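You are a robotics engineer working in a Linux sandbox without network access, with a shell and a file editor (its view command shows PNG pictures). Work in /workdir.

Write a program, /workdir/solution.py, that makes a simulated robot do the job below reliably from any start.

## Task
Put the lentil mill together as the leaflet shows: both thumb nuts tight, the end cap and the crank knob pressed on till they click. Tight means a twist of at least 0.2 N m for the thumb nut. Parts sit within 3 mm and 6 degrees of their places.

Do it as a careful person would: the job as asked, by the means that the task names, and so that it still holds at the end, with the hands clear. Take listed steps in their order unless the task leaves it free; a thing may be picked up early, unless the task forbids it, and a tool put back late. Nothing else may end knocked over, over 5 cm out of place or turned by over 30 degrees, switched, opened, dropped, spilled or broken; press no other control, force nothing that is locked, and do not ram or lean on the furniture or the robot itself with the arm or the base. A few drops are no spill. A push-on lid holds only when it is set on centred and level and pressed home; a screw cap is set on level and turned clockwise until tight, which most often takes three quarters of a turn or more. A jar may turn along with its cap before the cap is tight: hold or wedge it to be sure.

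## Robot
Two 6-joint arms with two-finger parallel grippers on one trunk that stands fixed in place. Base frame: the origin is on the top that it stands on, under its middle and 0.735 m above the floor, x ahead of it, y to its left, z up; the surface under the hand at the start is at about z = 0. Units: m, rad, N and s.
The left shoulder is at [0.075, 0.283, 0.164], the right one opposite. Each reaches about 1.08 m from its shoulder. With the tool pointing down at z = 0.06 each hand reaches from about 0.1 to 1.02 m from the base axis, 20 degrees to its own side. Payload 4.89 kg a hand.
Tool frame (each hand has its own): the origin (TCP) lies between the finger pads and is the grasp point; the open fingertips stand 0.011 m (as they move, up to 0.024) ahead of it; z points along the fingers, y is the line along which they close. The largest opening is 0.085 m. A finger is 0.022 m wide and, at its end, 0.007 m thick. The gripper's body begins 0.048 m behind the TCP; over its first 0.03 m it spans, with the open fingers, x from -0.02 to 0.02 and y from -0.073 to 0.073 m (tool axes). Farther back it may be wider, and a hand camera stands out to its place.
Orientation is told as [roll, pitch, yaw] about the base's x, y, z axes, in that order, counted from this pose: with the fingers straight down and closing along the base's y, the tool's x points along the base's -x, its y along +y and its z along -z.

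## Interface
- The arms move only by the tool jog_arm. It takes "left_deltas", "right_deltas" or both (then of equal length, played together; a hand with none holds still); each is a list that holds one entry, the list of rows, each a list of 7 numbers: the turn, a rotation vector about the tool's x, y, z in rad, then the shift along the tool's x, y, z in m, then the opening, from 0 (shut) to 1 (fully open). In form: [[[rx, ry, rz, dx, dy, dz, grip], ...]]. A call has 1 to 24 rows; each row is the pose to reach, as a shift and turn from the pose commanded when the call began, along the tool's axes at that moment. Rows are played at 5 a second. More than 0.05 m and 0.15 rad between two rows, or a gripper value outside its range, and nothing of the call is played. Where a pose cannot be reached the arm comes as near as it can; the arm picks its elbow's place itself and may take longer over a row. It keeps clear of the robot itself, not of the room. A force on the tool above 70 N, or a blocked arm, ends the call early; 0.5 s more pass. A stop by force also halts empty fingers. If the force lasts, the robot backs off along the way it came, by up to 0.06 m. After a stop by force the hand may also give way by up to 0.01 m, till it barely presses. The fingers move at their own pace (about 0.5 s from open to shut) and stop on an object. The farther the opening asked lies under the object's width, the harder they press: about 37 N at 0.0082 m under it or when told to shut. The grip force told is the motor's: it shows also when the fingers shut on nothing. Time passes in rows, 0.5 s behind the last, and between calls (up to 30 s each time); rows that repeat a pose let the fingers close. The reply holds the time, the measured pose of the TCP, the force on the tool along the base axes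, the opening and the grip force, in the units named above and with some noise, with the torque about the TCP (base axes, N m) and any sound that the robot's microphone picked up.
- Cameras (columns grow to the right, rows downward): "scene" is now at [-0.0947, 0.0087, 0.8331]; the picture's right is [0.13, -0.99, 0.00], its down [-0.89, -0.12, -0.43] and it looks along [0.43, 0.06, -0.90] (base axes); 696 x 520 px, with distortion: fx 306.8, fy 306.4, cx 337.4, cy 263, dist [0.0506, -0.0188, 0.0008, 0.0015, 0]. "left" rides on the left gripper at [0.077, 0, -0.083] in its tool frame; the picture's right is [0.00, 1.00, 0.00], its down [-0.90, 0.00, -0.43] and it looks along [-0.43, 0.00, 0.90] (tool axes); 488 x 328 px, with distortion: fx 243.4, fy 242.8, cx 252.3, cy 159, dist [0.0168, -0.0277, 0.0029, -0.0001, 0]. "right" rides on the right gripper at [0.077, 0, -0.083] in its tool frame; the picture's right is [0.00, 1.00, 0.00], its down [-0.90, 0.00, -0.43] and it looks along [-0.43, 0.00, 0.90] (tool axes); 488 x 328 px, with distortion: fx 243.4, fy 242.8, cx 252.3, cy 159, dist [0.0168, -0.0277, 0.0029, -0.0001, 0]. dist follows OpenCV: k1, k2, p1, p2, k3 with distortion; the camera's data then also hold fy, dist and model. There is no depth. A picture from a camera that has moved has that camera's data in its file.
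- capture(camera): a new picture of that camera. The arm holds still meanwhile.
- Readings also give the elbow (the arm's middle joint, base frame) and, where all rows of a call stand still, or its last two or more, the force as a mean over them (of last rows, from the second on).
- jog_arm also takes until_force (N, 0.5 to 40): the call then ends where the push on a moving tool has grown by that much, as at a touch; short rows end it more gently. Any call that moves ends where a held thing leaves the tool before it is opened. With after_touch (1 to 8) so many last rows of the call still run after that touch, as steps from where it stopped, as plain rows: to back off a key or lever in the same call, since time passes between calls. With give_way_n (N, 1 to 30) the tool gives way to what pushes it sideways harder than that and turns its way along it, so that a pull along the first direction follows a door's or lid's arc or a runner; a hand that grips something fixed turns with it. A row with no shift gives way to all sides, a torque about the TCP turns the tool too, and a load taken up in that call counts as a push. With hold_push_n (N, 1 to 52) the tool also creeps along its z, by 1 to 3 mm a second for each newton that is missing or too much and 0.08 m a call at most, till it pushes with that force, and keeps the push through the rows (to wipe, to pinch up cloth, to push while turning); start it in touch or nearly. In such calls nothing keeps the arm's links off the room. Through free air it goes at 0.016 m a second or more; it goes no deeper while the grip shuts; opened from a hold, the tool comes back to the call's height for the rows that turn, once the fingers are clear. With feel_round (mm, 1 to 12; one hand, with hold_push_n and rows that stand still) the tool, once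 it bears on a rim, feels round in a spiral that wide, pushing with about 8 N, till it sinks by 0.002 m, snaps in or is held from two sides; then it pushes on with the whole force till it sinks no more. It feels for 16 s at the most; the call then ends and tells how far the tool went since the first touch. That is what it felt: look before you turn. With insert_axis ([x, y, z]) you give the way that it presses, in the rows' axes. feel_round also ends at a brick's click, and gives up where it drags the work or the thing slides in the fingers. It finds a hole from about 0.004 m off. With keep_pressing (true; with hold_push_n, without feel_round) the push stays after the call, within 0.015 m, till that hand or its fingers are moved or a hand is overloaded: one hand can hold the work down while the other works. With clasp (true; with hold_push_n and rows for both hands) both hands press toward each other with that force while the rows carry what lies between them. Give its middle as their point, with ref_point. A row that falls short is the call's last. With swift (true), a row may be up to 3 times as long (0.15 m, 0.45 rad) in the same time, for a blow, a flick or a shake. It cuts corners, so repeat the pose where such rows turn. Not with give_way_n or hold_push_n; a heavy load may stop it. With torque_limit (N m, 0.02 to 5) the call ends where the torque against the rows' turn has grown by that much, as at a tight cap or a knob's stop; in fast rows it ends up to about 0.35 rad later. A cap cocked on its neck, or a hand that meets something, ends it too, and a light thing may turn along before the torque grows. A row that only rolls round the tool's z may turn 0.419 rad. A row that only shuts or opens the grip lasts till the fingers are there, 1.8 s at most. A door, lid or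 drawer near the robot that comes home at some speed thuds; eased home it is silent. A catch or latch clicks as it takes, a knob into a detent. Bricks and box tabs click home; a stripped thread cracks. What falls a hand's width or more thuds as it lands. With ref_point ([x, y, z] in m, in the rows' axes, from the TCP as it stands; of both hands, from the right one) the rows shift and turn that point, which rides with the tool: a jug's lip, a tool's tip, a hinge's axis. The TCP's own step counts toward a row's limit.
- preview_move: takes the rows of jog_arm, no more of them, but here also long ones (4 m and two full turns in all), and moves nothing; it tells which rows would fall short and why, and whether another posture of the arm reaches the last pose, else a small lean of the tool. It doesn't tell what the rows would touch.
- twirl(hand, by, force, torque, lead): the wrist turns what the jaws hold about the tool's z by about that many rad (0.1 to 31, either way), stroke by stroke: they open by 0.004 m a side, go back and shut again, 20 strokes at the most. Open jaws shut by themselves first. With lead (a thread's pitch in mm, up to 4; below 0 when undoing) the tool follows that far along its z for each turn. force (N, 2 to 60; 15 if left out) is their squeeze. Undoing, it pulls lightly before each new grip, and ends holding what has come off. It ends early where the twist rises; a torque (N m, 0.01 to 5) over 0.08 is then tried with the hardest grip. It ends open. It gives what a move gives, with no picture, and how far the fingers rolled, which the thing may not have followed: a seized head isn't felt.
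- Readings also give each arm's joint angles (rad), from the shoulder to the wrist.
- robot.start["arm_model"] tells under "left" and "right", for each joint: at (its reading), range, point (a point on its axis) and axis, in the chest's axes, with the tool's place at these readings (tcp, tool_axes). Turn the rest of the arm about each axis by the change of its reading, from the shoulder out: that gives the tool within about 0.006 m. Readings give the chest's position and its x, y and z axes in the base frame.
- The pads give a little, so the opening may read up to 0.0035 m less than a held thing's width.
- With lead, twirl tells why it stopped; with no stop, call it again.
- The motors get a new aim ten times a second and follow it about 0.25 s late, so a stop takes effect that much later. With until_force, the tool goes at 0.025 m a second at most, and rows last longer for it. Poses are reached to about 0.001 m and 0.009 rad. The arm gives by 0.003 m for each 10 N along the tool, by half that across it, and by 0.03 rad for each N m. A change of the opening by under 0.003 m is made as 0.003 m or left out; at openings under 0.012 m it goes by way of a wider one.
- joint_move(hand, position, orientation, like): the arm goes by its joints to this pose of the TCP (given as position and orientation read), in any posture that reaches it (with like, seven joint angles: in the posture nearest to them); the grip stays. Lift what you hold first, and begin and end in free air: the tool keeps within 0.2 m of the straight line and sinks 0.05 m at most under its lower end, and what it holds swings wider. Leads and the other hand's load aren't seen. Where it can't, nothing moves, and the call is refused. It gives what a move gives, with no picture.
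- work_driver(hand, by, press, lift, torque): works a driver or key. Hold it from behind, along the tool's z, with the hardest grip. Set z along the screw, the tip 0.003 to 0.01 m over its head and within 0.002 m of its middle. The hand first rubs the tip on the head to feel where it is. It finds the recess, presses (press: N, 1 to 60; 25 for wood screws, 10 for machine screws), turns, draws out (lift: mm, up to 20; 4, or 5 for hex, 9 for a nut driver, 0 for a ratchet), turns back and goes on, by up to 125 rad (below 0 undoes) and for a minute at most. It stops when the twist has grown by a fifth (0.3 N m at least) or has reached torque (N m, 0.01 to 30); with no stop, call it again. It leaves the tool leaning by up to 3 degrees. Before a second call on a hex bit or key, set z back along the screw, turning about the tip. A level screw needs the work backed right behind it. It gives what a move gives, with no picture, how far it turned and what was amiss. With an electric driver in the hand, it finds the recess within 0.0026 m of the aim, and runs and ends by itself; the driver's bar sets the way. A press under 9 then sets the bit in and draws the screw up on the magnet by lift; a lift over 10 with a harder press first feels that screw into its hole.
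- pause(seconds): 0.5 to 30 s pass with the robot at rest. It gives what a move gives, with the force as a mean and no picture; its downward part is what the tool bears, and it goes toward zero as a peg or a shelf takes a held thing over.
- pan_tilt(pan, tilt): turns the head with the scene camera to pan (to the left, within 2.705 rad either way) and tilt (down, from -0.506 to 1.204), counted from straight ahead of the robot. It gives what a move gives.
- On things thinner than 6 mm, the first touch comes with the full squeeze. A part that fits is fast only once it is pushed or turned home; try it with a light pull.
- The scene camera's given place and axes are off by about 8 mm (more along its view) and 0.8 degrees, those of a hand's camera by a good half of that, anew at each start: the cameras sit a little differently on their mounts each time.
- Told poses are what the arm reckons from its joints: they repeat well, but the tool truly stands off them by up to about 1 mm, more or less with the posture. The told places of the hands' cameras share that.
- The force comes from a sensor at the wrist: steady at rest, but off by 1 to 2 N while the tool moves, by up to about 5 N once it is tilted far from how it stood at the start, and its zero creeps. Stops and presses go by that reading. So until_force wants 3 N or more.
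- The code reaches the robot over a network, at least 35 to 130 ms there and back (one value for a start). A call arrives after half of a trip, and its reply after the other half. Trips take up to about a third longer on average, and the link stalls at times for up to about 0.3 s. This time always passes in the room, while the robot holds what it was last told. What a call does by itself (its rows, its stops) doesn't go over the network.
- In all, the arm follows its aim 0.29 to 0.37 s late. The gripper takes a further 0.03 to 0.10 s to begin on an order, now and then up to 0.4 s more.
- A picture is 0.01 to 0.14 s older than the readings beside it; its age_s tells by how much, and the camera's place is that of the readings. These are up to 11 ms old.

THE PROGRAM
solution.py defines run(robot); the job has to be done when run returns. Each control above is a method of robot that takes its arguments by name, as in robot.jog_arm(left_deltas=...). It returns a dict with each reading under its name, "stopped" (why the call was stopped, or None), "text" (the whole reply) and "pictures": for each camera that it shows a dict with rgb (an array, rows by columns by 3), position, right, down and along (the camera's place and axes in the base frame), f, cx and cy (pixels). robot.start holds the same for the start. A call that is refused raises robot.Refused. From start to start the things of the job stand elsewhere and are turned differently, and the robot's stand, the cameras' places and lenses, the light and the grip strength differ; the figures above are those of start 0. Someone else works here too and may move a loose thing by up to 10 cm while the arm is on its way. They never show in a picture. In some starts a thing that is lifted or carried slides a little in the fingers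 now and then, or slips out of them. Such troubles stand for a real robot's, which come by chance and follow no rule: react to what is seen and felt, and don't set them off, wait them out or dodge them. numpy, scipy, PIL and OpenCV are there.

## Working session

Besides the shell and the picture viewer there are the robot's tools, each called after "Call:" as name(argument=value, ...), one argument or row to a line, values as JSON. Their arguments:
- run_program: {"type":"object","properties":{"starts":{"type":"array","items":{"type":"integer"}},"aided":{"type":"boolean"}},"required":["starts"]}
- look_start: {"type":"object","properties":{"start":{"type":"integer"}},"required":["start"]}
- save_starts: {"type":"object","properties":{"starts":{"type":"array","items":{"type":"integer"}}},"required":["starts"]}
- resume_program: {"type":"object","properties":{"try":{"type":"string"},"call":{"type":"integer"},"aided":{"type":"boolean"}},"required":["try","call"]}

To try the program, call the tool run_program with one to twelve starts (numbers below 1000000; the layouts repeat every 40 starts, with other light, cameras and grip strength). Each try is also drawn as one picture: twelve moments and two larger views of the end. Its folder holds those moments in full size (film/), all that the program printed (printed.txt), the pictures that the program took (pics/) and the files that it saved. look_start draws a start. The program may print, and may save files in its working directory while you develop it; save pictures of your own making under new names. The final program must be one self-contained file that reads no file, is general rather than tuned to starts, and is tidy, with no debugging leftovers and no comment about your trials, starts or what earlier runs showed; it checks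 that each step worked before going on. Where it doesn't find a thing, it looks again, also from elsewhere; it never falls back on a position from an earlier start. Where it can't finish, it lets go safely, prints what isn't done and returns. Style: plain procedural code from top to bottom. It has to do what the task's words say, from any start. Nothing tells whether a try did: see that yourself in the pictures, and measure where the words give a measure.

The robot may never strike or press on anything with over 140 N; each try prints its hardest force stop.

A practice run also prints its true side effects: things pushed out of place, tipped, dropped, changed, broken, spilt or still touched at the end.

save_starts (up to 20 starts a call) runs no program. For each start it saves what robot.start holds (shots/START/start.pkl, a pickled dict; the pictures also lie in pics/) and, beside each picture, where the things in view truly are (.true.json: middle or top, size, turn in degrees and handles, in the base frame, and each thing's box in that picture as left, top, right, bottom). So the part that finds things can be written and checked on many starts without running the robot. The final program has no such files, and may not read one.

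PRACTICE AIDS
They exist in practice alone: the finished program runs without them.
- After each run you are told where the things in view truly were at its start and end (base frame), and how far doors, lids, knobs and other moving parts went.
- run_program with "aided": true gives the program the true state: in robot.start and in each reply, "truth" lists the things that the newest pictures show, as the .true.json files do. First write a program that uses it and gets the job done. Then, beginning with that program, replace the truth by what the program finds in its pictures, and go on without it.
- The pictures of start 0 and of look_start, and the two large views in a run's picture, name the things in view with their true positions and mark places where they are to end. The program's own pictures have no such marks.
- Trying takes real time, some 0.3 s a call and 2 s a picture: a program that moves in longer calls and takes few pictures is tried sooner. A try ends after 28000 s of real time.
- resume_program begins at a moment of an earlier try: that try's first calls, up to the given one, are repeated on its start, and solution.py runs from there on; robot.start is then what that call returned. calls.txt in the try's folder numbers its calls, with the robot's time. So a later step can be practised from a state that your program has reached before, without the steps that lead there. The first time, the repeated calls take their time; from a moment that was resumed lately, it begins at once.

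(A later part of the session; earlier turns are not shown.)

```bash
cd /workdir; cat dev/70_steps.py
```

```text
# ---------------------------------------------------------------------------------------------
# Fitting parts to the mill
# ---------------------------------------------------------------------------------------------

# How far above its seat a part is clear of the mill, and how far above it the fingers let go.
CLEAR = {"spindle": 0.05, "cone": 0.116, "ring": 0.124, "hopper": 0.098, "nut": 0.03, "sleeve": 0.055,
         "crank": 0.045, "knob": 0.035, "cap": 0.032}
LET_GO = {"cone": 0.005, "nut": 0.0065}
HUB = SEATS["crank"] @ shift(z=0.006)


def dipped(angle):
    """The move, in the body's frame, of the crank as its far end dips."""
    return HUB @ turn("y", angle) @ inverse(HUB)


def seat_of(name):
    """Where a part ends up in the body's frame; the crank hangs a little on the spindle."""
    return dipped(0.07) @ SEATS[name] if name in ("crank", "knob") else SEATS[name]


def mill_seen(view):
    """The pose of the mill in a view; as it was if too little shows. Notes when it is not there."""
    body = now.things["body"]
    if len(outline(view, "body", inverse(camera_pose(view)) @ body)) < 50:
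        return body
    fits = [refine("body", body, [view], [0.002, 0.002, 0.01, 0.003, 0.003, 0.001], reaches)
            for reaches in ((5, 3, 2, 1.5), (16, 6, 4, 3, 2, 1.5))]
    pose, share = fits[1] if fits[1][1] > fits[0][1] + 0.03 else fits[0]
    log("mill", share, step_between(body, pose) * 1000)
    if share < 0.25:
        now.mill_lost = True
        raise Failed("the mill is no longer where it was")
    return pose


def study_mill(view):
    move_mill(mill_seen(view))


def find_mill():
    clear_hands()
    spot_body()
    views = body_views(next(hands_for(middle_of("body"))))
    pose, share = refine("body", now.things["body"], views, [1e-4, 1e-4, 0.03, 0.01, 0.01, 0.002], (20, 10, 6, 4, 3, 2, 1.5))
    if share < 0.35:
        raise Failed("the mill is not to be found")
    move_mill(pose)
    now.mill_lost = False


def load_seen(hand, views, tilting):
    """The pose at which the part in a hand shows best, and its share there.

    It may have slid between the pads, most readily downward, and if tilting is set also turned.
    """
    load, tool = now.load[hand], tool_pose(hand)
    pads = tool @ shift(z=fingertip(load.width) - 0.006) @ turn("y", math.atan2(-tool[2, 0], -tool[2, 2]))
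    local = inverse(pads) @ now.things[load.name]
    spread = [0.01, 0.1, 0.02, 0.002, 0.001, 0.003] if tilting else [0.01, 0.01, 0.01, 0.0004, 0.001, 0.003]
    far = max(0.009, np.ptp(model_of(load.name).corners[:, 2]) / 5)
    fits = []
    for angle, drop in itertools.product((0, -0.12, 0.12, -0.3, 0.3) if tilting else [0], np.arange(0, far, 0.004)):
        pose, share = refine(load.name, pads @ nudge([0, angle, 0, 0, 0, drop]) @ local, views, spread,
                             (6, 4, 3, 2, 1.5), pads)
        slide = step_between(pads, pose @ inverse(local))
        fits.append((pose, share - 0.3 * abs(slide[1]) - 0.07 * np.linalg.norm(slide[3:]) / far))
    pose, share = max(fits, key=lambda fit: fit[1])
    log("load", load.name, len(views), tilting, share, step_between(pads, pose @ inverse(local)) * 1000)
    return pose, share


def note_hold(hand, pose):
    load = now.load[hand]
    load.in_hand, now.things[load.name] = inverse(tool_pose(hand)) @ pose, pose


def watch(hand):
    """Finds how the part lies in a hand with the help of the other hand's camera, and gives the views."""
    load, other = now.load[hand], other_hand(hand)
    views, closing = [take_view(hand)], tool_pose(hand)[:3, 1]
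    aside = 0.75 if model_of(load.name).radius > 0.03 else 0.3
    own = apart_from(views, middle_of(load.name))
    study_mill(views[0])
    if view := look_at(other, middle_of(load.name), [0.18, 0.22, 0.26, 0.3, 0.36], [0.9, 1.15, 1.4],
                       lambda ways, joints: 3 * np.abs(np.abs(ways @ closing) - aside) + own(ways, joints)):
        view.told = now.things["body"] @ inverse(mill_seen(view)) @ view.told
        views.append(view)
        park(other)
    level, tilted = (load_seen(hand, views, tilting) for tilting in (False, True))
    pose, share = tilted if tilted[1] > level[1] + 0.03 else level
    if share < 0.2:
        raise Failed(f"the {load.name} is not to be seen in the fingers")
    note_hold(hand, pose)
    return views


def hover(hand, pose):
    """Carries a part to a pose in the body's frame, and makes sure of the mill and of the hold there."""
    travel(hand, carrying(hand, now.things["body"] @ pose))
    view = take_view(hand)
    study_mill(view)
    level, tilted = (load_seen(hand, [view], tilting) for tilting in (False, True))
    if level[1] < 0.28 or tilted[1] > level[1] + 0.1:
        return watch(hand)
    note_hold(hand, level[0])
    return [view]


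def crank_seen(views):
    """The pose of the crank in the body's frame as the views show it, and its share there."""
    body = now.things["body"]
    fits = [refine("crank", body @ turn("z", angle) @ seat_of("crank"), views,
                   [0.015, 0.015, 0.1, 0.0007, 0.0007, 0.0007], pivot=body @ HUB) for angle in np.arange(-5, 6) * 0.11]
    shown = np.array([sum(shown_share("crank", pose, view) for view in views) for pose, _ in fits])
    swings = np.array([heading(inverse(now.things["crank"]) @ pose) for pose, _ in fits])
    shares = np.array([share for _, share in fits]) * np.sqrt(shown / max(0.4, shown.max())) - 0.25 * np.abs(swings)
    pose, share = fits[shares.argmax()][0], shares.max()
    log("crank", share, step_between(body @ seat_of("crank"), pose) * 1000)
    return inverse(body) @ pose, share


def offset_for(name, views):
    """How far the place for the knob or the cap is off, in the body's frame, as the crank stands in the views."""
    if name in ("knob", "cap"):
        crank, share = crank_seen(views)
        if share > 0.25:
            note_seated("crank", crank)
        crank = inverse(now.things["body"]) @ now.things["crank"]
        if name == "knob":
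            return crank @ inverse(seat_of("crank"))
        return shift(*apply(crank, [0, 0, 0.006])[:2])
    return np.eye(4)


def slide_in(hand, seat, way_out, views):
    """Moves a part to a seat from a shift away, both in the body's frame, and feels about where it sticks.

    Gives the seat as it turned out to lie.
    """
    load, axis = now.load[hand], unit(way_out[:3, 3])
    slack = 0.003 if kind_of(load.name) == "nut" else 0.004
    lattice = np.array(list(itertools.product(range(-3, 4), repeat=2))) @ [[1, 0], [0.5, 0.866]] * 0.0009
    sides = np.linalg.svd(axis[None])[2][1:]
    feints = [shift(*step @ sides) for step in sorted(lattice, key=np.linalg.norm)[1:31]]
    if load.name in ("cone", "crank"):
        twists = turn("z", np.radians([8, -8, 16, -16, 25, -25, 4, -4, 30]))
        feints = [*twists[:2], *feints[:6], *twists[2:], *feints[6:18]]

    def tool_at(feint, height):
        return carrying(hand, now.things["body"] @ shift(*axis * height) @ feint @ goal)

    def short_by():
        return (inverse(now.things["body"]) @ now.things[load.name] - goal)[:3, 3] @ axis

    def push(feint, height):
        log("off", step_between(now.aim[hand], tool_pose(hand)) * 1000)
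        feel_to(hand, tool_at(feint, height), 5, 0.002)
        log("push", load.name, short_by() * 1000, force_on(hand))
        return short_by() < max(slack, height + 0.005)

    goal = offset_for(load.name, views) @ seat
    if hand_gap(tool_at(np.eye(4), 0)[None], load.width, [load.name])[0] < -0.002:
        raise Failed(f"the {load.name} has slid too far in the fingers")
    if arm_gap(hand, np.array([tool_at(np.eye(4), 0), tool_at(way_out, 0)])).min() < -0.008:
        raise Failed(f"the arm has no room to fit the {load.name}")
    go_straight(hand, tool_at(np.eye(4), way_out[:3, 3] @ axis), 0.5)
    load.way_out = now.aim[hand]
    if push(np.eye(4), -0.004):
        return goal
    jog(hand, [tool_at(np.eye(4), short_by() + 0.003)])
    goal = offset_for(load.name, watch(hand)) @ seat
    stuck = max(0.0, short_by() - 0.003)
    for feint in [np.eye(4), *feints]:
        go_straight(hand, tool_at(feint, stuck + 0.003), 0.5)
        if push(feint, max(-0.004, stuck - 0.009)) and (stuck < 0.005 or push(shift(*feint[:3, 3]), -0.004)):
            return shift(*feint[:3, 3]) @ goal
        if short_by() < stuck - 0.004:
            stuck = short_by()
        jog(hand, [tool_at(feint, stuck + 0.003)])
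    raise Failed(f"the {load.name} does not go in")


def note_seated(name, seat):
    now.things[name] = now.things["body"] @ seat
    if name not in now.seated:
        now.seated.append(name)


def is_at(name, seat, hand=None):
    """Whether pictures show a part at a seat, which is then noted: first that of the hand as it stands, then more."""
    known, views = now.things.get(name), []
    now.things[name] = now.things["body"] @ seat
    try:
        for number in range(3):
            views.append(take_view(hand) if hand and not number else close_up(name, views))
            study_mill(views[-1])
            swing = turn("z", heading(crank_seen(views[-1:])[0])) if name == "crank" else offset_for(name, views[-1:])
            place = now.things["body"] @ swing @ seat
            pose, share = refine(name, place, views[-1:], [0.02, 0.02, 0.04, 0.001, 0.001, 0.002])
            miss = step_between(place, pose)
            log("at", name, share, miss * 1000)
            if share > 0.32 + 50 * np.linalg.norm(miss[3:]) and np.abs(miss[3:]).max() < 0.003 and math.hypot(*miss[:2]) < 0.1:
                note_seated(name, swing @ seat)
                known = now.things[name]
                return True
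            if share < 0.15 and not hand:
                break
        if name in now.seated:
            now.seated.remove(name)
        return False
    finally:
        now.things.pop(name)
        if known is not None:
            now.things[name] = known


def leave_on(hand, seat):
    """Lets go of a part on the mill and checks that it sits there."""
    name = now.load[hand].name
    back_off(hand, now.load[hand].width)
    if not is_at(name, seat, hand):
        raise Failed(f"the {name} does not sit in its place")


def start_drawer():
    """Sets the drawer half way into its slot."""
    half_in = shift(y=-0.045) @ SEATS["drawer"]
    if now.attempt and is_at("drawer", shift(y=0.003) @ half_in):
        return
    for name in loose_parts():
        if name != "drawer" and in_front_of_slot(middle_of(name)[None], model_of(name).radius)[0]:
            set_aside(name, inspect(name))
    moves = np.array([shift(y=-0.016), shift(y=-0.052), shift(0, -0.06, 0.02)])
    hand, goal = fetch("drawer", shift(z=0.002) @ half_in, moves)
    views = hover(hand, moves[-1] @ goal)
    go_straight(hand, carrying(hand, now.things["body"] @ shift(z=0.002) @ moves[1] @ goal), 0.5)
    feel_to(hand, shift(z=-0.008) @ now.aim[hand], 3, 0.0008)
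    goal[2, 3] = (inverse(now.things["body"]) @ now.things["drawer"])[2, 3] + 0.0008
    log("plate", goal[2, 3] * 1000, force_on(hand))
    slide_in(hand, goal, moves[1], views)
    leave_on(hand, shift(y=0.003) @ half_in)


def push_drawer():
    """Pushes the drawer home by its knob with the side of the shut fingers."""
    body = now.things["body"]
    knob = apply(inverse(body) @ now.things["drawer"], [0, -0.0256, 0.024])
    start, home = knob[1] - 0.019, -0.05 - 0.0256 - 0.011
    pushers = [shift(z=knob[2]) @ turn("y", slant) @ turn("z", way) @ DOWN @ shift(z=0.009 - fingertip(0))
               for slant in np.radians([0, 20, -20, 40, -40]) for way in (math.pi / 2, -math.pi / 2)]
    made = push_with_fingers("drawer", [[body @ shift(y=y) @ pusher for y in (start, home + 0.004)] for pusher in pushers])
    if made is None:
        raise Failed("neither hand can get at the drawer")
    left_out = home - start - made @ body[:3, 1]
    log("drawer left out", left_out * 1000)
    note_seated("drawer", shift(y=-left_out * (left_out > 0.0045)) @ SEATS["drawer"])
    if left_out > 0.0045:
        raise Failed("the drawer is not shut")


def put_on(name):
    """Sets a part on the mill from above."""
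    kind = kind_of(name)
    seat = shift(z=LET_GO["nut"]) @ seat_of(name) if kind == "nut" else seat_of(name)
    if now.attempt and is_at(name, seat):
        return
    above = LET_GO.get(kind, 0.0)
    moves = np.array([shift(z=share * (CLEAR[kind] - above)) for share in (0.3, 1)])
    hand, goal = fetch(name, shift(z=above) @ SEATS[name], moves)
    views = hover(hand, moves[-1] @ goal)
    slide_in(hand, shift(z=0.003 * (name == "cone")) @ goal, moves[-1], views)
    jog(hand, [shift(z=0.0005) @ now.aim[hand]])
    leave_on(hand, seat)


def roll(hand, angle, sink=0.0, **options):
    """Turns the tool about its own axis while it sinks; tells whether a limit ended that."""
    count = math.ceil(abs(angle) / 0.4)
    return play(hand, np.arange(1, count + 1)[:, None] / count * [0, 0, angle, 0, 0, sink], **options)


def spin_of(hand):
    """How far the wrist is rolled about the tool's axis."""
    return joint_angles(hand)[5] * (1 if hand == "right" else -1)


def tighten(name):
    """Runs a nut down its stud with long strokes of the wrist, then twists it tight."""
    width, turns = MODELS["nut"].grips[0].width, turn("z", np.radians(np.arange(0, 360, 10)))
    grip_pose = SEATS[name] @ shift(z=0.0175 + fingertip(width)) @ DOWN
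    for hand in hands_for(middle_of(name)):
        poses = now.things["body"] @ grip_pose @ turns
        spins = joints_for(hand, poses)[0][:, 5]
        if arm_gap(hand, poses[np.abs(spins) < 2.8]).min() > 0:
            break
    else:
        raise Failed(f"neither hand can turn the {name}")
    grip_pose = grip_pose @ turns[np.abs(spins - np.clip(joint_angles(hand)[5], -2.0, 2.0)).argmin()]
    travel(hand, now.things["body"] @ grip_pose @ shift(z=-APPROACH))
    set_grip(hand, jaw_opening(width))
    study_mill(take_view(hand))
    close_in(hand, name, now.things["body"] @ grip_pose, width)
    try:
        turned, feed = 0.0, 0.001
        while turned < 32 and not now.attempt:
            angle = min(33 - turned, 2.7 - spin_of(hand))
            turned += angle
            stiff = roll(hand, angle, feed + angle / (2 * math.pi) * MM, torque_limit=0.15)
            set_grip(hand, width + 0.009)
            roll(hand, (-2.7 if turned < 32 and not stiff else 0.0) - spin_of(hand), -feed)
            set_grip(hand, width - 0.007)
            feed = 0.0
            if stiff:
                break
        log("turned", turned)
        tight = any("torque" in (record(now.robot.twirl(hand=hand, by=20, force=15, torque=0.3, lead=1.0))["stopped"] or "")
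                    for _ in range(3))
    finally:
        now.aim[hand] = tool_pose(hand)
        back_off(hand, width)
    if not tight or not is_at(name, SEATS[name], hand):
        raise Failed(f"the {name} is not tight")


def press_on(name):
    """Presses the knob or the cap on till it clicks. Under the knob the crank dips, and the hand goes along."""
    if name in now.seated:
        return
    moves = np.array([shift(z=0.3 * CLEAR[name]), *[dipped(0.27)] * (name == "knob"), shift(z=CLEAR[name])])
    hand, goal = fetch(name, seat_of(name), moves)
    views = hover(hand, moves[-1] @ goal)
    now.heard = ""
    goal = slide_in(hand, goal @ shift(z=0.002), shift(*goal[:3, 2] * (CLEAR[name] - 0.002)), views)
    body, rest = now.things["body"], now.aim[hand]
    pose, path, unloaded = inverse(body) @ now.things[name], [rest], force_on(hand)
    while "snap" not in now.heard and len(path) < 26:
        push = (force_on(hand) - unloaded)[2]
        if push > 30 or (push < 2 and len(path) > 7):
            break
        dips = name == "knob" and len(path) < 14
        pose = dipped(0.02) @ pose @ shift(z=-0.0005) if dips else pose @ shift(z=-0.0012)
        path.append(carrying(hand, body @ pose))
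        jog(hand, straight(path[-2], path[-1], 0.001)[1:])
        log("press", name, force_on(hand) - unloaded, step_between(body @ goal, now.things[name]) * 1000, now.heard)
    jog(hand, [*path[::-2], rest])
    if "snap" not in now.heard:
        raise Failed(f"the {name} did not click")
    note_seated(name, goal @ shift(z=-0.002))
    back_off(hand, now.load[hand].width)


def point_crank():
    """Turns the crank by its knob till it points along the body, as on the leaflet."""
    for _ in range(3):
        views = [close_up("crank")]
        views.append(close_up("crank", views))
        study_mill(views[-1])
        crank, share = crank_seen(views)
        if share < 0.25:
            raise Failed("the crank is not to be seen")
        note_seated("crank", crank)
        note_seated("knob", crank @ inverse(SEATS["crank"]) @ SEATS["knob"])
        if abs(heading(crank)) < 0.025:
            return
        body = now.things["body"]
        swing = body @ turn("z", -heading(crank)) @ inverse(body)
        for hand in hands_for(middle_of("knob")):
            holds = holds_on(hand, "knob", now.things["knob"])
            if grasp := choose_grasp(hand, "knob", holds, (swing @ now.things["knob"])[None], []):
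                travel(hand, now.things["knob"] @ grasp.tool @ shift(z=-APPROACH))
                set_grip(hand, jaw_opening(grasp.width))
                close_in(hand, "knob", now.things["knob"] @ grasp.tool, grasp.width)
                feel_to(hand, swing @ now.aim[hand], 10)
                back_off(hand, grasp.width)
                now.things["crank"] = swing @ now.things["crank"]
                break
    raise Failed("the crank does not stay along the body")


# ---------------------------------------------------------------------------------------------
# The job
# ---------------------------------------------------------------------------------------------

def empty_hands():
    for hand in HANDS:
        now.aim[hand] = tool_pose(hand)
        if load := now.load[hand]:
            set_grip(hand, 0.0)
            if is_empty(hand):
                now.dropped.add(load.name)
                back_off(hand, load.width)
            else:
                put_back(hand)


def persist(step, *arguments):
    """Tries a step till it works, a few times at most; tells whether it did."""
    now.bumps = 0
    for now.attempt in range(6):
        try:
            empty_hands()
            if now.mill_lost:
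                find_mill()
            step(*arguments)
            return True
        except (Failed, now.robot.Refused) as trouble:
            print(f"{step.__name__} {' '.join(arguments)}: {trouble}")
    return False


STEPS = [(survey,), (start_drawer,), (push_drawer,), (put_on, "spindle"), (put_on, "cone"), (put_on, "ring"),
         (put_on, "hopper"), (put_on, "nut 1"), (tighten, "nut 1"), (put_on, "nut 2"), (tighten, "nut 2"),
         (put_on, "sleeve"), (put_on, "crank"), (press_on, "knob"), (press_on, "cap"), (point_crank,)]


def begin(robot):
    vars(now).update(
        robot=robot, reading=dict(robot.start), heard="", chance=np.random.default_rng(0), attempt=0, bumps=0,
        opening=dict.fromkeys(HANDS, FULL_OPENING), load=dict.fromkeys(HANDS), parked=set(), things={}, seated=[],
        missed=[], dropped=set(), tint=dict.fromkeys((*HANDS, "scene"), (0, 0)), table_middle=0.0, surveyed=False, mill_lost=False)
    now.aim = {hand: tool_pose(hand) for hand in HANDS}
    glare = {hand: (robot.start["pictures"][hand]["rgb"].min(axis=2) > 245).mean() for hand in HANDS}
    now.blind = [hand for hand in HANDS if glare[hand] > max(0.25, glare[other_hand(hand)])]


def run(robot):
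    begin(robot)
    for number, step in enumerate(STEPS):
        if not persist(*step):
            print("Not done:", ", ".join(" ".join([left.__name__, *names]) for left, *names in STEPS[number:]))
            break
    now.mill_lost = False
    persist(clear_hands)
```

```bash
cd /workdir; cat tools/rests.py tools/fake.py tools/two.sh tools/build.sh; cat dev/x_lib.py dev/x_run.py dev/x_drop.py; cat tools/off.py
```

```text
# every part from every rest: can fetch get it?
import sys; B_=sys.argv[1:]; sys.argv=sys.argv[:1]
exec(open('/workdir/tools/plan.py').read())
def setup(n):
    global L; L={'pics':0,'moved':[]}
    init(Fake(n)); now.things=dict(WORLDS[n]); now.surveyed=True; now.mount={c:np.eye(4) for c in('left','right','scene')}
    nap=[t for m in os.listdir('/workdir/shots') if int(m)%40==n for f in glob.glob(f'/workdir/shots/{m}/pics/*.true.json') for t in json.load(open(f))['things'] if t['name']=='napkin']
    now.table_middle=(nap[0]['centre'][1]+0.594 if nap else round(now.things['leaflet'][1,3]/0.05)*0.05)-0.01
    clear_hands()
GOOD=[n for n in range(40) if all(k in WORLDS[n] for k in [*SEATS,'board 1','board 2'])]
def log(*a):
    if a[0]=='aside': L['moved'].append(a[1]); print('[%s %s %d>%d]'%(a[1][:3],a[2][0],math.degrees(a[4]),math.degrees(a[5])),end=' ')
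    if a[0]=='shoved': print('S',end=' ')
def case(name,k,seed):
    rng=np.random.default_rng([seed,k,len(name)]); n=rng.choice(GOOD); setup(n); order=[s for s in SEATS if s!='knob' and s!='cap']+['knob','cap']
    for o in order[:order.index(name)]: note_seated(o,seat_of(o))
    home=middle_of(name); now.things.pop(name)
    while True:
        p=home+(middle_of('body')-home)*rng.uniform(0,0.7)+rng.normal(0,0.06,3); P=shift(*p[:2])@turn('z',rng.uniform(0,6.28))@model_of(name).rests[k]
        o=np.min([off_edge(b,apply(P,model_of(name).corners)) for b in boards()],axis=0)
        if o.max()<0: P=shift(z=BOARD_TOP)@P
        elif o.min()<0: continue
        if 0.12<p[0]<0.55 and np.hypot(p[0]-.06,abs(p[1])-.42)>0.13 and room_gap(placed((shift(z=0.003)@P)[None],load_spheres(name)))[0]>0.002: break
    now.things[name]=P; now.dropped.add(name); t0=time.time()
    print(name,'rest',k,'w',n,p[:2].round(2),end=' ')
    step=(start_drawer,) if name=='drawer' else (press_on,name) if name in('knob','cap') else (put_on,name)
    try: step[0](*step[1:]); print('ok %.0fs'%(time.time()-t0),flush=True)
    except Failed as e: print('FAIL',e,'%.0fs'%(time.time()-t0),flush=True)
if B_:
    names=[a.replace('_',' ') for a in B_[2:]] or [s for s in SEATS if s!='nut 2']
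    C=[(name,k,seed) for name in names for k in range(1,len(model_of(name).rests)) for seed in eval(B_[1])]
    for c in C[int(B_[0])::2]: case(*c)
# kinematic stand-in for the robot: checks planning offline (no pictures but the start ones)
exec(open('/workdir/tools/off.py').read())
class Fake:
    class Refused(Exception): pass
    def __init__(s,n):
        s.start=pickle.load(open(f'/workdir/shots/{n}/start.pkl','rb')); s.r=dict(s.start); now.reading=s.r; s.pose={h:tool_pose(h) for h in HANDS}; s.t=0
    def reply(s):
        r={'stopped':None,'text':'','clock':s.t,'heard':'snap'}
        for h in HANDS:
            P=s.pose[h]; r[h+'_position']=P[:3,3]; r[h+'_orientation']=Rotation.from_matrix((P@DOWN)[:3,:3]).as_euler('xyz')
            r[h+'_joint angles']=np.insert(joints_for(h,P[None])[0][0],2,0)
        return r
    def jog_arm(s,**k):
        for h in HANDS:
            if h+'_deltas' in k: rows=k[h+'_deltas'][0]; s.pose[h]=s.pose[h]@nudge(np.array(rows[-1][:6])); s.t+=0.2*len(rows)+0.6
        return s.reply()
    def twirl(s,**k): s.t+=25; return {**s.reply(),'stopped':'torque'}
    def preview_move(s,**k): return {'text':'every row is in reach'}
    def pan_tilt(s,**k): return s.reply()
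    def capture(s,camera): return {'pictures':s.start['pictures']}
class Spy:
    def __new__(c,r): return r
#!/bin/bash
export MALLOC_MMAP_THRESHOLD_=1000000000 MALLOC_TRIM_THRESHOLD_=1000000000 OMP_NUM_THREADS=1 OPENBLAS_NUM_THREADS=1; cd /workdir; f=$1; shift
python3 $f 0 "$@" > /tmp/a.txt 2>&1 & python3 $f 1 "$@" > /tmp/b.txt 2>&1; wait; cat /tmp/a.txt /tmp/b.txt
#!/bin/bash
cd /workdir; cat dev/[0-9]*.py "$@" > solution.py; python3 -m py_compile solution.py
import pickle,time,os
np.set_printoptions(precision=2,suppress=True,linewidth=200,legacy='1.25')
SH=[]; TR={}; CALLS=[0]
NAMES={'mill body':'body','flour drawer':'drawer','mill spindle':'spindle','grinding cone':'cone','grinding ring':'ring','mill hopper':'hopper','spacer sleeve':'sleeve','mill crank':'crank','thumb nut':'nut','spindle end cap':'cap','wooden crank knob':'knob','lentil mill leaflet':'leaflet','mill parts board':'board'}
def log(*a):
    with open('log.txt','a') as f: print('[%d %.0fs]'%(CALLS[0],now.reading['clock']),*[('%.4g'%x if isinstance(x,float) else x) for x in a],file=f)
def from_truth():
    now.things={}; cnt={}
    for i,t in enumerate(TR.values()):
        k=NAMES[t['name']]; cnt[k]=cnt.get(k,0)+1
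        now.things[k+' %d'%cnt[k] if k in('nut','board') else k]=shift(*t['centre'])@turn('z',np.radians(t['yaw']))@turn('x',np.radians(t['tilt']) if t['tilt']>40 else 0)@shift(*-MODELS[k].middle)@shift(z=-0.0075 if t['size'][2]==0.025 else 0)
class Spy:
    """counts calls, keeps pictures and truth"""
    def __init__(s,r): s.r=r; s.start=r.start; s.Refused=r.Refused
    def __getattr__(s,k):
        f=getattr(s.r,k)
        def g(**kw):
            CALLS[0]+=1; r=f(**kw)
            if k=='capture':
                cam=kw['camera']
                SH.append(dict(tag=getattr(now,'tag',''),call=CALLS[0],cam=cam,pic=r['pictures'][cam],truth=r.get('truth'),things=dict(now.things),mount=dict(now.mount),tint=dict(now.tint),middle=now.table_middle,seated=list(now.seated),load={h:l and dict(vars(l)) for h,l in now.load.items()},reading={k:v for k,v in now.reading.items() if k not in('pictures','truth','text','arm_model')}))
                pickle.dump(SH.pop(),open('shots.pks','ab'))
            elif 'short' in r.get('text','') or 'fell' in r.get('text',''): log('  <short>',k,[l[:300] for l in r['text'].split('\n') if 'short' in l or 'fell' in l])
            elif r.get('stopped') and 'as was asked;' not in r['stopped'] or r.get('heard') or k=='twirl': log('  <%s>'%k,r.get('stopped'),r.get('heard'),r.get('fingers rolled'))
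            return r
        return g
def checkpoint(tag):
    pickle.dump((CALLS[0],{k:v for k,v in vars(now).items() if k not in('robot','reading')}),open(f'cp_{tag}.pkl','wb')); log('checkpoint',tag,'cpu %.0f'%time.process_time())
def restore(robot,path):
    CALLS[0],d=pickle.load(open(path,'rb')); vars(now).update(d); now.robot=Spy(robot); now.reading=dict(robot.start); now.reading.update(robot.pause(seconds=0.5)); CALLS[0]+=1
def force(h): return np.array(now.reading[h+'_force'])
def rel(name): return step_between(now.things['body']@SEATS[name],now.things[name])*1000

def init(robot): begin(Spy(robot))
import builtins
def print(*a,**k):
    if 'file' in k: return builtins.print(*a,**k)
    log('!!',*a)
_run,_persist=run,persist
def persist(step,*a):
    now.tag=tag='_'.join([step.__name__,*a]).replace(' ','')
    def guarded(*a):
        try: return step(*a)
        except (Failed,now.robot.Refused): raise
        except Exception as e:
            import traceback; log('CRASH',traceback.format_exc()[-900:]); raise Failed('crash')
    guarded.__name__=step.__name__
    ok=_persist(guarded,*a)
    if ok: checkpoint(tag)
    else: builtins.print('FAILED',tag)
    return ok
def run(robot): _run(Spy(robot))

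# injected drops
DROPS={28:['spindle','nut 1'],8:['drawer','ring','knob'],34:['nut 2','crank'],0:['spindle','hopper','cap'],4:['cone','sleeve','crank'],9:['drawer','nut 1','knob'],
 10:['spindle','ring','sleeve'],15:['cone','hopper','cap'],18:['ring','nut 2','crank'],21:['spindle','nut 1','knob'],24:['cone','sleeve','cap'],27:['drawer','hopper','crank']}
START=int(os.getcwd().split('start')[-1]) if 'start' in os.getcwd() else -1
TODO=list(DROPS.get(START,[])); DUE={}; RNG=np.random.default_rng(START+1000); CPU=[0.0]
class Stop(BaseException): pass
_Spy=Spy
class Spy(_Spy):
    def __getattr__(s,k):
        g=_Spy.__getattr__(s,k)
        def h(**kw):
            if now.reading['clock']>2450: raise Stop()
            clock=now.reading['clock']+time.process_time()-CPU[0]
            try:
                for hand in HANDS:
                    load=now.load[hand]
                    if k=='jog_arm' and hand+'_deltas' in kw and load and load.name in TODO and len(kw)==1:
                        DUE.setdefault(load.name,clock+RNG.uniform(1.2,5.5))
                        rows=kw[hand+'_deltas'][0]; n=max(0,math.ceil((DUE[load.name]-clock)/0.2))
                        if n<len(rows)-1:
                            TODO.remove(load.name)
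                            rows=[r[:6]+[min(1,(load.width+0.016)/FULL_OPENING) if i>=n else 0.0] for i,r in enumerate(rows[:n+3])]
                            r=g(**{hand+'_deltas':[rows]}); log('INJECT',load.name,np.array(r[hand+'_position']))
                            r=g(**{hand+'_deltas':[[[0,0,0,0,0,0,0.0]]]}); r['stopped']='a held thing left the tool (injected)'
                            return r
                return g(**kw)
            finally: CPU[0]=time.process_time()
        return h
def run(robot):
    try: _run(Spy(robot))
    except Stop: builtins.print('OUT OF TIME')
import glob,pickle,sys,time
for f in sorted(glob.glob('/workdir/dev/[0-9]*.py')): exec(compile(open(f).read(),f,'exec'))
exec(open('/workdir/dev/x_lib.py').read())
sys.path.insert(0,'/workdir/tools')
from mont import mont
np.set_printoptions(precision=2,suppress=True,linewidth=170)
now.blind=[]
def load(run):
    sh=pickle.load(open(f'/workdir/runs/{run}/shots.pkl','rb')); TR.clear()
    now.mount={c:np.eye(4) for c in('left','right','scene')}; now.things={}; now.load={h:None for h in HANDS}
    vs=[]
    for s in sh:
        now.reading=s['reading']; v=make_view(s['cam'],s['pic']); v.tag=s['tag']; v.reading=s['reading']; vs.append(v)
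        for t in s.get('truth') or []:
            if 'size' in t: TR[(t['name'],tuple(t['centre']))]=t
    return vs
def overlay(view,shape,pose,size=300,pad=1.25,both=False,text='',gam=0.6):
    C=inverse(camera_pose(view))@pose
    sh=facing(shape,inverse(C)[:3,3]); sh=sh[in_sight(view,apply(C,shape.points[sh]))]; px=to_pixels(view,apply(C,shape.points[sh])); al=to_pixels(view,apply(C,shape.corners))
    c=(al.min(0)+al.max(0))/2; r=np.ptp(al,axis=0).max()/2*pad+3; k=size/(2*r)
    M=np.array([[k,0,size/2-k*c[0]],[0,k,size/2-k*c[1]]])
    im=cv2.warpAffine(view.colour,M,(size,size),flags=cv2.INTER_CUBIC)
    im=(255*(np.clip(im,0,255)/255.)**gam).astype('u1')
    for p in px@M[:,:2].T+M[:,2]: cv2.circle(im,(int(p[0]*4),int(p[1]*4)),3,(0,255,0),-1,cv2.LINE_AA,2)
    im=im[::-1,::-1].copy(); cv2.putText(im,text,(2,12),0,0.42,(255,0,255),1)
    return im
def show(ims,cols,f='a'): cv2.imwrite(f'/workdir/pics/{f}.png',mont(ims,cols)[:,:,::-1])
def shots(run):
    out=[]
    with open(f'/workdir/runs/{run}/shots.pks','rb') as f:
        while True:
            try: out.append(pickle.load(f))
            except EOFError: return out
def state(s):
    now.reading=s['reading']; now.things=dict(s['things']); now.mount=s['mount']; now.load={h:l and SimpleNamespace(**l) for h,l in s['load'].items()}
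    now.tint={'left':(0,0),'right':(0,0),**s.get('tint')}; now.table_middle=s.get('middle'); now.seated=s.get('seated'); now.surveyed=True; now.chance=np.random.default_rng(0); now.attempt=0; now.missed=[]; now.dropped=set(); now.bumps=0; now.blind=[h for h in HANDS if h not in s.get('tint') and len(s.get('tint'))>1]
    now.opening={h:s['reading'][h+'_gripper_width'] for h in HANDS}
    v=make_view(s['cam'],s['pic']); v.tag=s['tag']; v.call=s['call']; return v
```

```bash
cd /workdir; cat dev/40_see.py; cat /tmp/reg.py
```

```text
# ---------------------------------------------------------------------------------------------
# Seeing: matching the models' edges to pictures
# ---------------------------------------------------------------------------------------------

# A hand camera in its tool's frame: x along the picture's rows, y down its columns, z ahead.
CAMERA = shift(0.0766, 0, -0.0835) @ turn("y", -0.4445) @ turn("z", math.pi / 2)


def shading(colour):
    """A picture's slopes along its rows and down its columns, and its local brightness."""
    smooth = cv2.GaussianBlur(colour, (0, 0), 0.7)
    across, down = (cv2.Sobel(smooth, cv2.CV_32F, *order, scale=1 / 8) for order in ((1, 0), (0, 1)))
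    return across, down, cv2.GaussianBlur(colour.mean(axis=2), (0, 0), 2) + 25


def make_view(camera, picture):
    """A picture with its camera's data and the spheres round those parts of the robot that it shows."""
    told = np.eye(4)
    told[:3] = np.array([picture[key] for key in ("right", "down", "along", "position")]).T
    colour = picture["rgb"].astype(np.float32)
    spheres = [MAST_SPHERES[:-8]]
    for hand in HANDS:
        tool = told @ inverse(CAMERA) if hand == camera else tool_pose(hand)
        gripper = hand_spheres(max(0.0, now.reading[hand + "_gripper_width"])).copy()
        gripper[gripper[:, 3] == 0.012, 3] += 0.004
        spheres.append(placed(tool[None], gripper[gripper[:, 2] > -0.07] if hand == camera else gripper)[0])
        spheres += [link[0] for link in arm_spheres(hand, joint_angles(hand)[None])]
    spheres = np.vstack(spheres)
    x, y, z = apply(inverse(told), spheres[:, :3]).T
    radius = spheres[:, 3]
    ahead = (radius > 0) & (z > 1.5 * radius) & (np.hypot(x, y) < 1.5 * z + 2 * radius)
    return SimpleNamespace(
        camera=camera, told=told, colour=colour, lens=picture["dist"], size=np.array(colour.shape[1::-1]),
        focal=np.array([picture["f"], picture["fy"]]), centre=np.array([picture["cx"], picture["cy"]]),
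        shading=shading(colour), matches={}, robot=spheres[ahead])


def take_view(camera):
    return make_view(camera, record(now.robot.capture(camera=camera))["pictures"][camera])


def camera_pose(view):
    return view.told @ now.mount[view.camera]


def to_pixels(view, points):
    """Where points, given in the camera's frame, show in the picture."""
    k1, k2, p1, p2 = view.lens[:4]
    x, y = np.moveaxis(points[..., :2] / np.maximum(points[..., 2:], 1e-3), -1, 0)
    square = np.minimum(x * x + y * y, 2.4)
    grow = 1 + k1 * square + k2 * square ** 2
    return np.stack([x * grow + 2 * p1 * x * y + p2 * (square + 2 * x * x),
                     y * grow + p1 * (square + 2 * y * y) + 2 * p2 * x * y], axis=-1) * view.focal + view.centre


def sight_lines(view, pixels):
    """The directions, in the camera's frame, in which it sees these pixels."""
    lines = np.c_[(pixels - view.centre) / view.focal, np.ones(len(pixels))]
    for _ in range(4):
        lines[:, :2] += (pixels - to_pixels(view, lines)) / view.focal
    return lines


def sample(image, pixels, method=cv2.INTER_CUBIC):
    pixels = pixels.astype(np.float32)
    return cv2.remap(image, pixels[..., 0], pixels[..., 1], method, borderMode=cv2.BORDER_REPLICATE)


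def behind_solids(shape, points, eye):
    """Which points the shape hides from the eye; all are given in the shape's frame."""
    depth = points @ shape.planes[:, :3].T + shape.planes[:, 3] + 0.3 * MM
    slope = (eye - points) @ shape.planes[:, :3].T + 1e-12
    crossing = -depth / slope
    enter = np.maximum.reduceat(np.where(slope < 0, crossing, 0), shape.plane_starts, axis=1)
    leave = np.minimum.reduceat(np.where(slope > 0, crossing, 1), shape.plane_starts, axis=1)
    return (np.maximum(enter, 0) < np.minimum(leave, 1)).any(axis=1)


def behind_robot(view, points):
    """Which points, given in the camera's frame, the robot hides."""
    centres = apply(inverse(camera_pose(view)), view.robot[:, :3])
    distance = np.linalg.norm(points, axis=1, keepdims=True)
    towards = (points / distance) @ centres.T
    along = np.minimum(towards, distance)
    miss = (centres ** 2).sum(axis=1) - 2 * along * towards + along ** 2
    return (miss < (view.robot[:, 3] + 0.9 * MM) ** 2).any(axis=1)


def in_sight(view, points):
    """Which points, given in the camera's frame, are in the picture and not behind the robot."""
    pixels = to_pixels(view, points)
    inside = np.all((pixels > 3) & (pixels < view.size - 4), axis=1) & (points[:, 2] > 0.02)
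    return inside & ~behind_robot(view, points) & (view.camera not in now.blind)


def shows(view, points):
    """Which points, given in the base frame, are in sight."""
    return in_sight(view, apply(inverse(camera_pose(view)), np.reshape(points, (-1, 3))))


def tints(view, points):
    """How much redder and how much bluer than green the picture is at points of the base frame."""
    pixels = to_pixels(view, apply(inverse(camera_pose(view)), points))
    column, row = np.clip(pixels.round().astype(int), 0, view.size - 1).T
    red, green, blue = np.log(cv2.blur(view.colour, (3, 3))[row, column] + 8).T
    return np.c_[red - green, blue - green]


def behind_things(points, eye, skip):
    """Which points, given in the base frame, other known things hide from the eye."""
    hidden = np.zeros(len(points), bool)
    middle = points.mean(axis=0)
    spread = np.linalg.norm(points - middle, axis=1).max()
    for name, pose in now.things.items():
        shape = model_of(name)
        offset = apply(pose, shape.middle) - middle
        ray = unit(eye - middle)
        if name not in skip and np.linalg.norm(offset - max(0, offset @ ray) * ray) < shape.radius + spread:
            local = inverse(pose)
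            hidden |= behind_solids(shape, apply(local, points), apply(local, eye))
    return hidden


def facing(shape, eye):
    """The numbers of the edge points that show from an eye, given in the shape's frame."""
    faces = [((eye - shape.points) * normals).sum(axis=1) > 0 for normals in (shape.first, shape.second)]
    shown = np.flatnonzero(np.where(shape.sharp, faces[0] | faces[1], faces[0] ^ faces[1]))
    return shown[~behind_solids(shape, shape.points[shown], eye)]


def outline(view, name, pose):
    """The numbers of a thing's edge points that show when it has this pose in the camera's frame."""
    shape, camera = model_of(name), camera_pose(view)
    shown = facing(shape, inverse(pose)[:3, 3])
    shown = shown[in_sight(view, apply(pose, shape.points[shown]))]
    if len(shown):
        shown = shown[~behind_things(apply(camera @ pose, shape.points[shown]), camera[:3, 3], [name])]
    return shown


def drawn(view, shape, pose, shown):
    """The pixels of edge points, the edges' normals there, and their lengths in pixels."""
    points = shape.points[shown]
    pixels = to_pixels(view, apply(pose, points))
    run = to_pixels(view, apply(pose, points + shape.tangents[shown] * shape.lengths[shown, None])) - pixels
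    return pixels, unit(run[:, ::-1] * [1, -1]), np.linalg.norm(run, axis=1)


def edge_strength(across, down, light, nx, ny):
    """How clear an edge with the normal (nx, ny) is in a shading, from 0 to 1, and its slope."""
    slope = np.linalg.norm(across * nx + down * ny, axis=2)
    sideways = np.linalg.norm(across * ny - down * nx, axis=2)
    contrast = np.maximum(0, slope - sideways) / light
    return contrast ** 2 / (contrast ** 2 + 0.06 ** 2), slope


def find_edges(view, pixels, normals, reach):
    """For each pixel, the best edge within reach along its normal, and how clear that is."""
    offsets = np.arange(-reach - 0.5, reach + 0.6, 0.5)
    lines = pixels[:, None] + offsets[:, None] * normals[:, None]
    clear, slope = edge_strength(*(sample(image, lines) for image in view.shading), *normals.T[..., None, None])
    before, here, after = slope[:, :-2], slope[:, 1:-1], slope[:, 2:]
    merit = ((here >= before) & (here > after)) * clear[:, 1:-1] * np.sqrt(here)
    best = (merit * np.exp(-1.5 * (offsets[1:-1] / reach) ** 2)).argmax(axis=1)
    pick = np.arange(len(pixels)), best
    fine = 0.25 * (after - before)[pick] / np.maximum(1e-3, (2 * here - before - after)[pick])
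    found = pixels + (offsets[1:-1][best] + np.clip(fine, -0.25, 0.25))[:, None] * normals
    return found, clear[:, 1:-1][pick] * (merit[pick] > 0)


def find_outline(view, pixels, normals, reach):
    """The pixels shifted and scaled all alike to where their edges are clearest, and how clear that is."""
    steps = np.stack(np.meshgrid(*[np.arange(-reach, reach + 1, 2.0)] * 2), axis=-1).reshape(-1, 2)
    some = slice(None, None, 1 + len(pixels) // 80)
    fits = []
    for growth in (0, -0.025, 0.025, -0.05, 0.05):
        grown = pixels + growth * (pixels - pixels.mean(axis=0))
        shadings = (sample(image, grown[some, None] + steps, cv2.INTER_NEAREST) for image in view.shading)
        clear = edge_strength(*shadings, *normals[some].T[..., None, None])[0].mean(axis=0)
        fits.append((grown + steps[clear.argmax()], np.full(len(pixels), clear.max())))
    return max(fits, key=lambda fit: fit[1][0])


def fit_edges(sightings, spread, reaches):
    """Finds the values that bring the models' edges onto the pictures' edges.

    sightings(values) lists (view, name, pose in that camera's frame); the values are expected
    within spread of zero. Returns them and the share of the outline that was found.
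    """
    spread = np.asarray(spread, float)
    values, share = np.zeros(len(spread)), 0.0
    for reach in reaches:
        matches = []
        for view, name, pose in sightings(values):
            shown = outline(view, name, pose)
            if len(shown) < 8:
                matches.append(None)
                continue
            pixels, normals, lengths = drawn(view, model_of(name), pose, shown)
            found = (find_outline if reach > 8 else find_edges)(view, pixels, normals, reach)
            matches.append((shown, normals, np.minimum(lengths, 6), *found))
        if not any(matches):
            return values, 0.0
        lengths, clear = (np.concatenate([match[k] for match in matches if match]) for k in (2, 4))

        def misses(values):
            return np.concatenate([
                ((to_pixels(view, apply(pose, model_of(name).points[match[0]])) - match[3]) * match[1]).sum(axis=1)
                for (view, name, pose), match in zip(sightings(values), matches) if match])

        miss = misses(values)
        jacobian = np.array([misses(values + 0.001 * step) - miss for step in np.diag(spread)]).T / 0.001
        change = np.zeros(len(spread))
        for scale in np.geomspace(reach, np.clip(reach / 5, 0.35, 3), 5):
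            weight = 0.5 * lengths * clear / (1 + ((miss + jacobian @ change) / scale) ** 2) ** 2
            normal = (jacobian.T * weight) @ jacobian + np.eye(len(spread))
            change = -np.linalg.solve(normal, (jacobian.T * weight) @ miss + values / spread)
        values = values + change * spread
        share = (lengths * clear * np.exp(-(miss + jacobian @ change) ** 2 / 1.0)).sum() / lengths.sum()
    return values, share


def moved(shape, pose, step):
    """The pose after a step in the base's axes that turns about the shape's middle."""
    middle = apply(pose, shape.middle)
    return shift(*middle) @ nudge(step) @ shift(*-middle) @ pose


def refine(name, pose, views, spread, reaches=(4, 3, 2, 1.5), pivot=None):
    """The pose of a thing that suits the views best, and the share of its outline that shows.

    The spread is told in the frame of the pivot, or else in the base's axes about the thing's middle.
    """
    pivot = shift(*apply(pose, model_of(name).middle)) if pivot is None else pivot
    cameras, local = [inverse(camera_pose(view)) for view in views], inverse(pivot) @ pose

    def sightings(step):
        trial = pivot @ nudge(step) @ local
        return [(view, name, camera @ trial) for view, camera in zip(views, cameras)]

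    step, share = fit_edges(sightings, spread, reaches)
    return pivot @ nudge(step) @ local, share


import sys
src=open('/workdir/tools/cmp.py').read().split("if __name__")[0]
off=open('/workdir/tools/off.py').read()
if sys.argv[1]=='0': off=off.replace("'/workdir/dev/[0-9]*.py'","'/tmp/dev_pre/[0-9]*.py'")
exec(off); exec(src.replace("exec(open('/workdir/tools/off.py').read())",""))
import re
log=lambda *a:None
R=[]
for d in sorted(glob.glob('/workdir/runs/032*')):
    L=[(int(m[1]),m[2]) for l in open(d+'/log.txt') if (m:=re.match(r'\[(\d+) \d+s\] inspect (\w+( \d(?= \d))?) ',l))]
    S={s['call']:s for s in shots(d[14:])}; seen=set()
    for (a,na),(b,nb) in zip(L,L[1:]):
        if na!=nb or b-a>6 or a not in S or b not in S or na not in S[b]['things']: continue
        t=true_of(S[b],na); ta=true_of(S[a],na) if na in S[a]['things'] else None
        if not t or not ta or np.linalg.norm(np.subtract(t['centre'],ta['centre']))>0.0015: continue
        c=apply(S[b]['things'][na],model_of(na).middle); key=(na,tuple(t['centre']))
        if np.linalg.norm(c-t['centre'])>0.03 or key in seen: continue
        seen.add(key)
        if not (t['tilt']>5 or na in('crank','drawer') or len(seen)%3==0): continue
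        V=[state(S[a]),state(S[b])]; t0=time.time()
        p,sc=best_fit(na,V,lambda q:np.linalg.norm(q-c)<0.05,True)
        if p is None: R.append((d[23:],b,na,0,99,99,0)); continue
        p=settled(na,p,V)[0]; e,tt,tb=diff(S[b],na,p)
        if model_of(na).reversible: tt,tb=min(tt,180-tt),min(tb,180-tb)
        R.append((d[23:],b,na,sc,np.linalg.norm(e),abs(tt-tb),time.time()-t0))
pickle.dump(R,open('/tmp/reg%s.pkl'%sys.argv[1],'wb'))
print(len(R),'mean score %.3f time %.1f'%(np.mean([r[3] for r in R]),np.mean([r[6] for r in R])))
for r in R:
    if r[4]>2.5 or r[5]>8: print('%s %d %s %.2f e%.1f t%d'%r[:6])
```

```bash
cd /workdir; time timeout 560 tools/two.sh tools/rests.py "range(3)" spindle cone ring hopper nut_1 sleeve 2>&1 | grep -v Gimbal | cut -c1-170
```

```text
  stopped = record(now.robot.jog_arm(**deltas(hand, steps), **options))["stopped"]
spindle rest 1 w 28 [0.35 0.03] ok 7s
spindle rest 1 w 7 [0.18 0.13] ok 1s
spindle rest 2 w 39 [ 0.34 -0.01] ok 1s
cone rest 1 w 8 [0.3  0.12] ok 6s
cone rest 1 w 14 [0.19 0.51] ok 2s
cone rest 2 w 21 [0.35 0.32] [con l 116>90] ok 6s
cone rest 3 w 32 [0.42 0.29] [con l 180>90] ok 28s
cone rest 3 w 16 [0.46 0.21] [con l 180>90] ok 20s
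ring rest 1 w 35 [0.19 0.22] [rin l 90>180] ok 7s
hopper rest 1 w 17 [ 0.4  -0.37] ok 6s
hopper rest 1 w 33 [ 0.29 -0.32] ok 3s
hopper rest 2 w 9 [ 0.45 -0.23] [sle r 0>0] S S S S FAIL there is no way to take hold of the hopper 19s
nut 1 rest 1 w 32 [ 0.29 -0.19] ok 5s
nut 1 rest 1 w 1 [ 0.47 -0.08] ok 2s
nut 1 rest 2 w 8 [ 0.43 -0.21] ok 3s
nut 1 rest 3 w 15 [0.19 0.02] [nut l 180>70] ok 8s
nut 1 rest 3 w 39 [ 0.35 -0.32] [nut r 180>70] ok 12s
sleeve rest 1 w 30 [ 0.18 -0.24] ok 9s
spindle rest 1 w 21 [0.35 0.4 ] ok 7s
spindle rest 2 w 39 [0.33 0.13] ok 1s
spindle rest 2 w 34 [0.37 0.01] ok 1s
cone rest 1 w 35 [0.41 0.17] [con l 90>90] ok 24s
cone rest 2 w 20 [0.23 0.14] [con l 116>90] ok 10s
cone rest 2 w 16 [0.44 0.19] [con l 116>90] ok 20s
cone rest 3 w 32 [0.37 0.16] [con l 180>90] ok 29s
ring rest 1 w 8 [0.25 0.  ] [rin l 90>90] ok 8s
ring rest 1 w 14 [0.34 0.32] ok 1s
hopper rest 1 w 30 [ 0.23 -0.12] ok 6s
hopper rest 2 w 22 [ 0.43 -0.06] S S S S S FAIL there is no way to take hold of the hopper 27s
hopper rest 2 w 18 [ 0.41 -0.28] S [cra r 0>0] S [nut r 0>0] S FAIL there is no way to take hold of the hopper 42s
nut 1 rest 1 w 3 [ 0.27 -0.29] ok 2s
  stopped = record(now.robot.jog_arm(**deltas(hand, steps), **options))["stopped"]
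nut 1 rest 2 w 21 [0.22 0.18] ok 2s
nut 1 rest 2 w 16 [0.17 0.09] ok 5s
nut 1 rest 3 w 39 [ 0.37 -0.43] [nut r 180>70] ok 9s
sleeve rest 1 w 17 [ 0.4 -0.2] ok 6s
sleeve rest 1 w 33 [0.44 0.09] ok 3s
real	3m25.050s
user	5m47.123s
sys	0m0.624s
```

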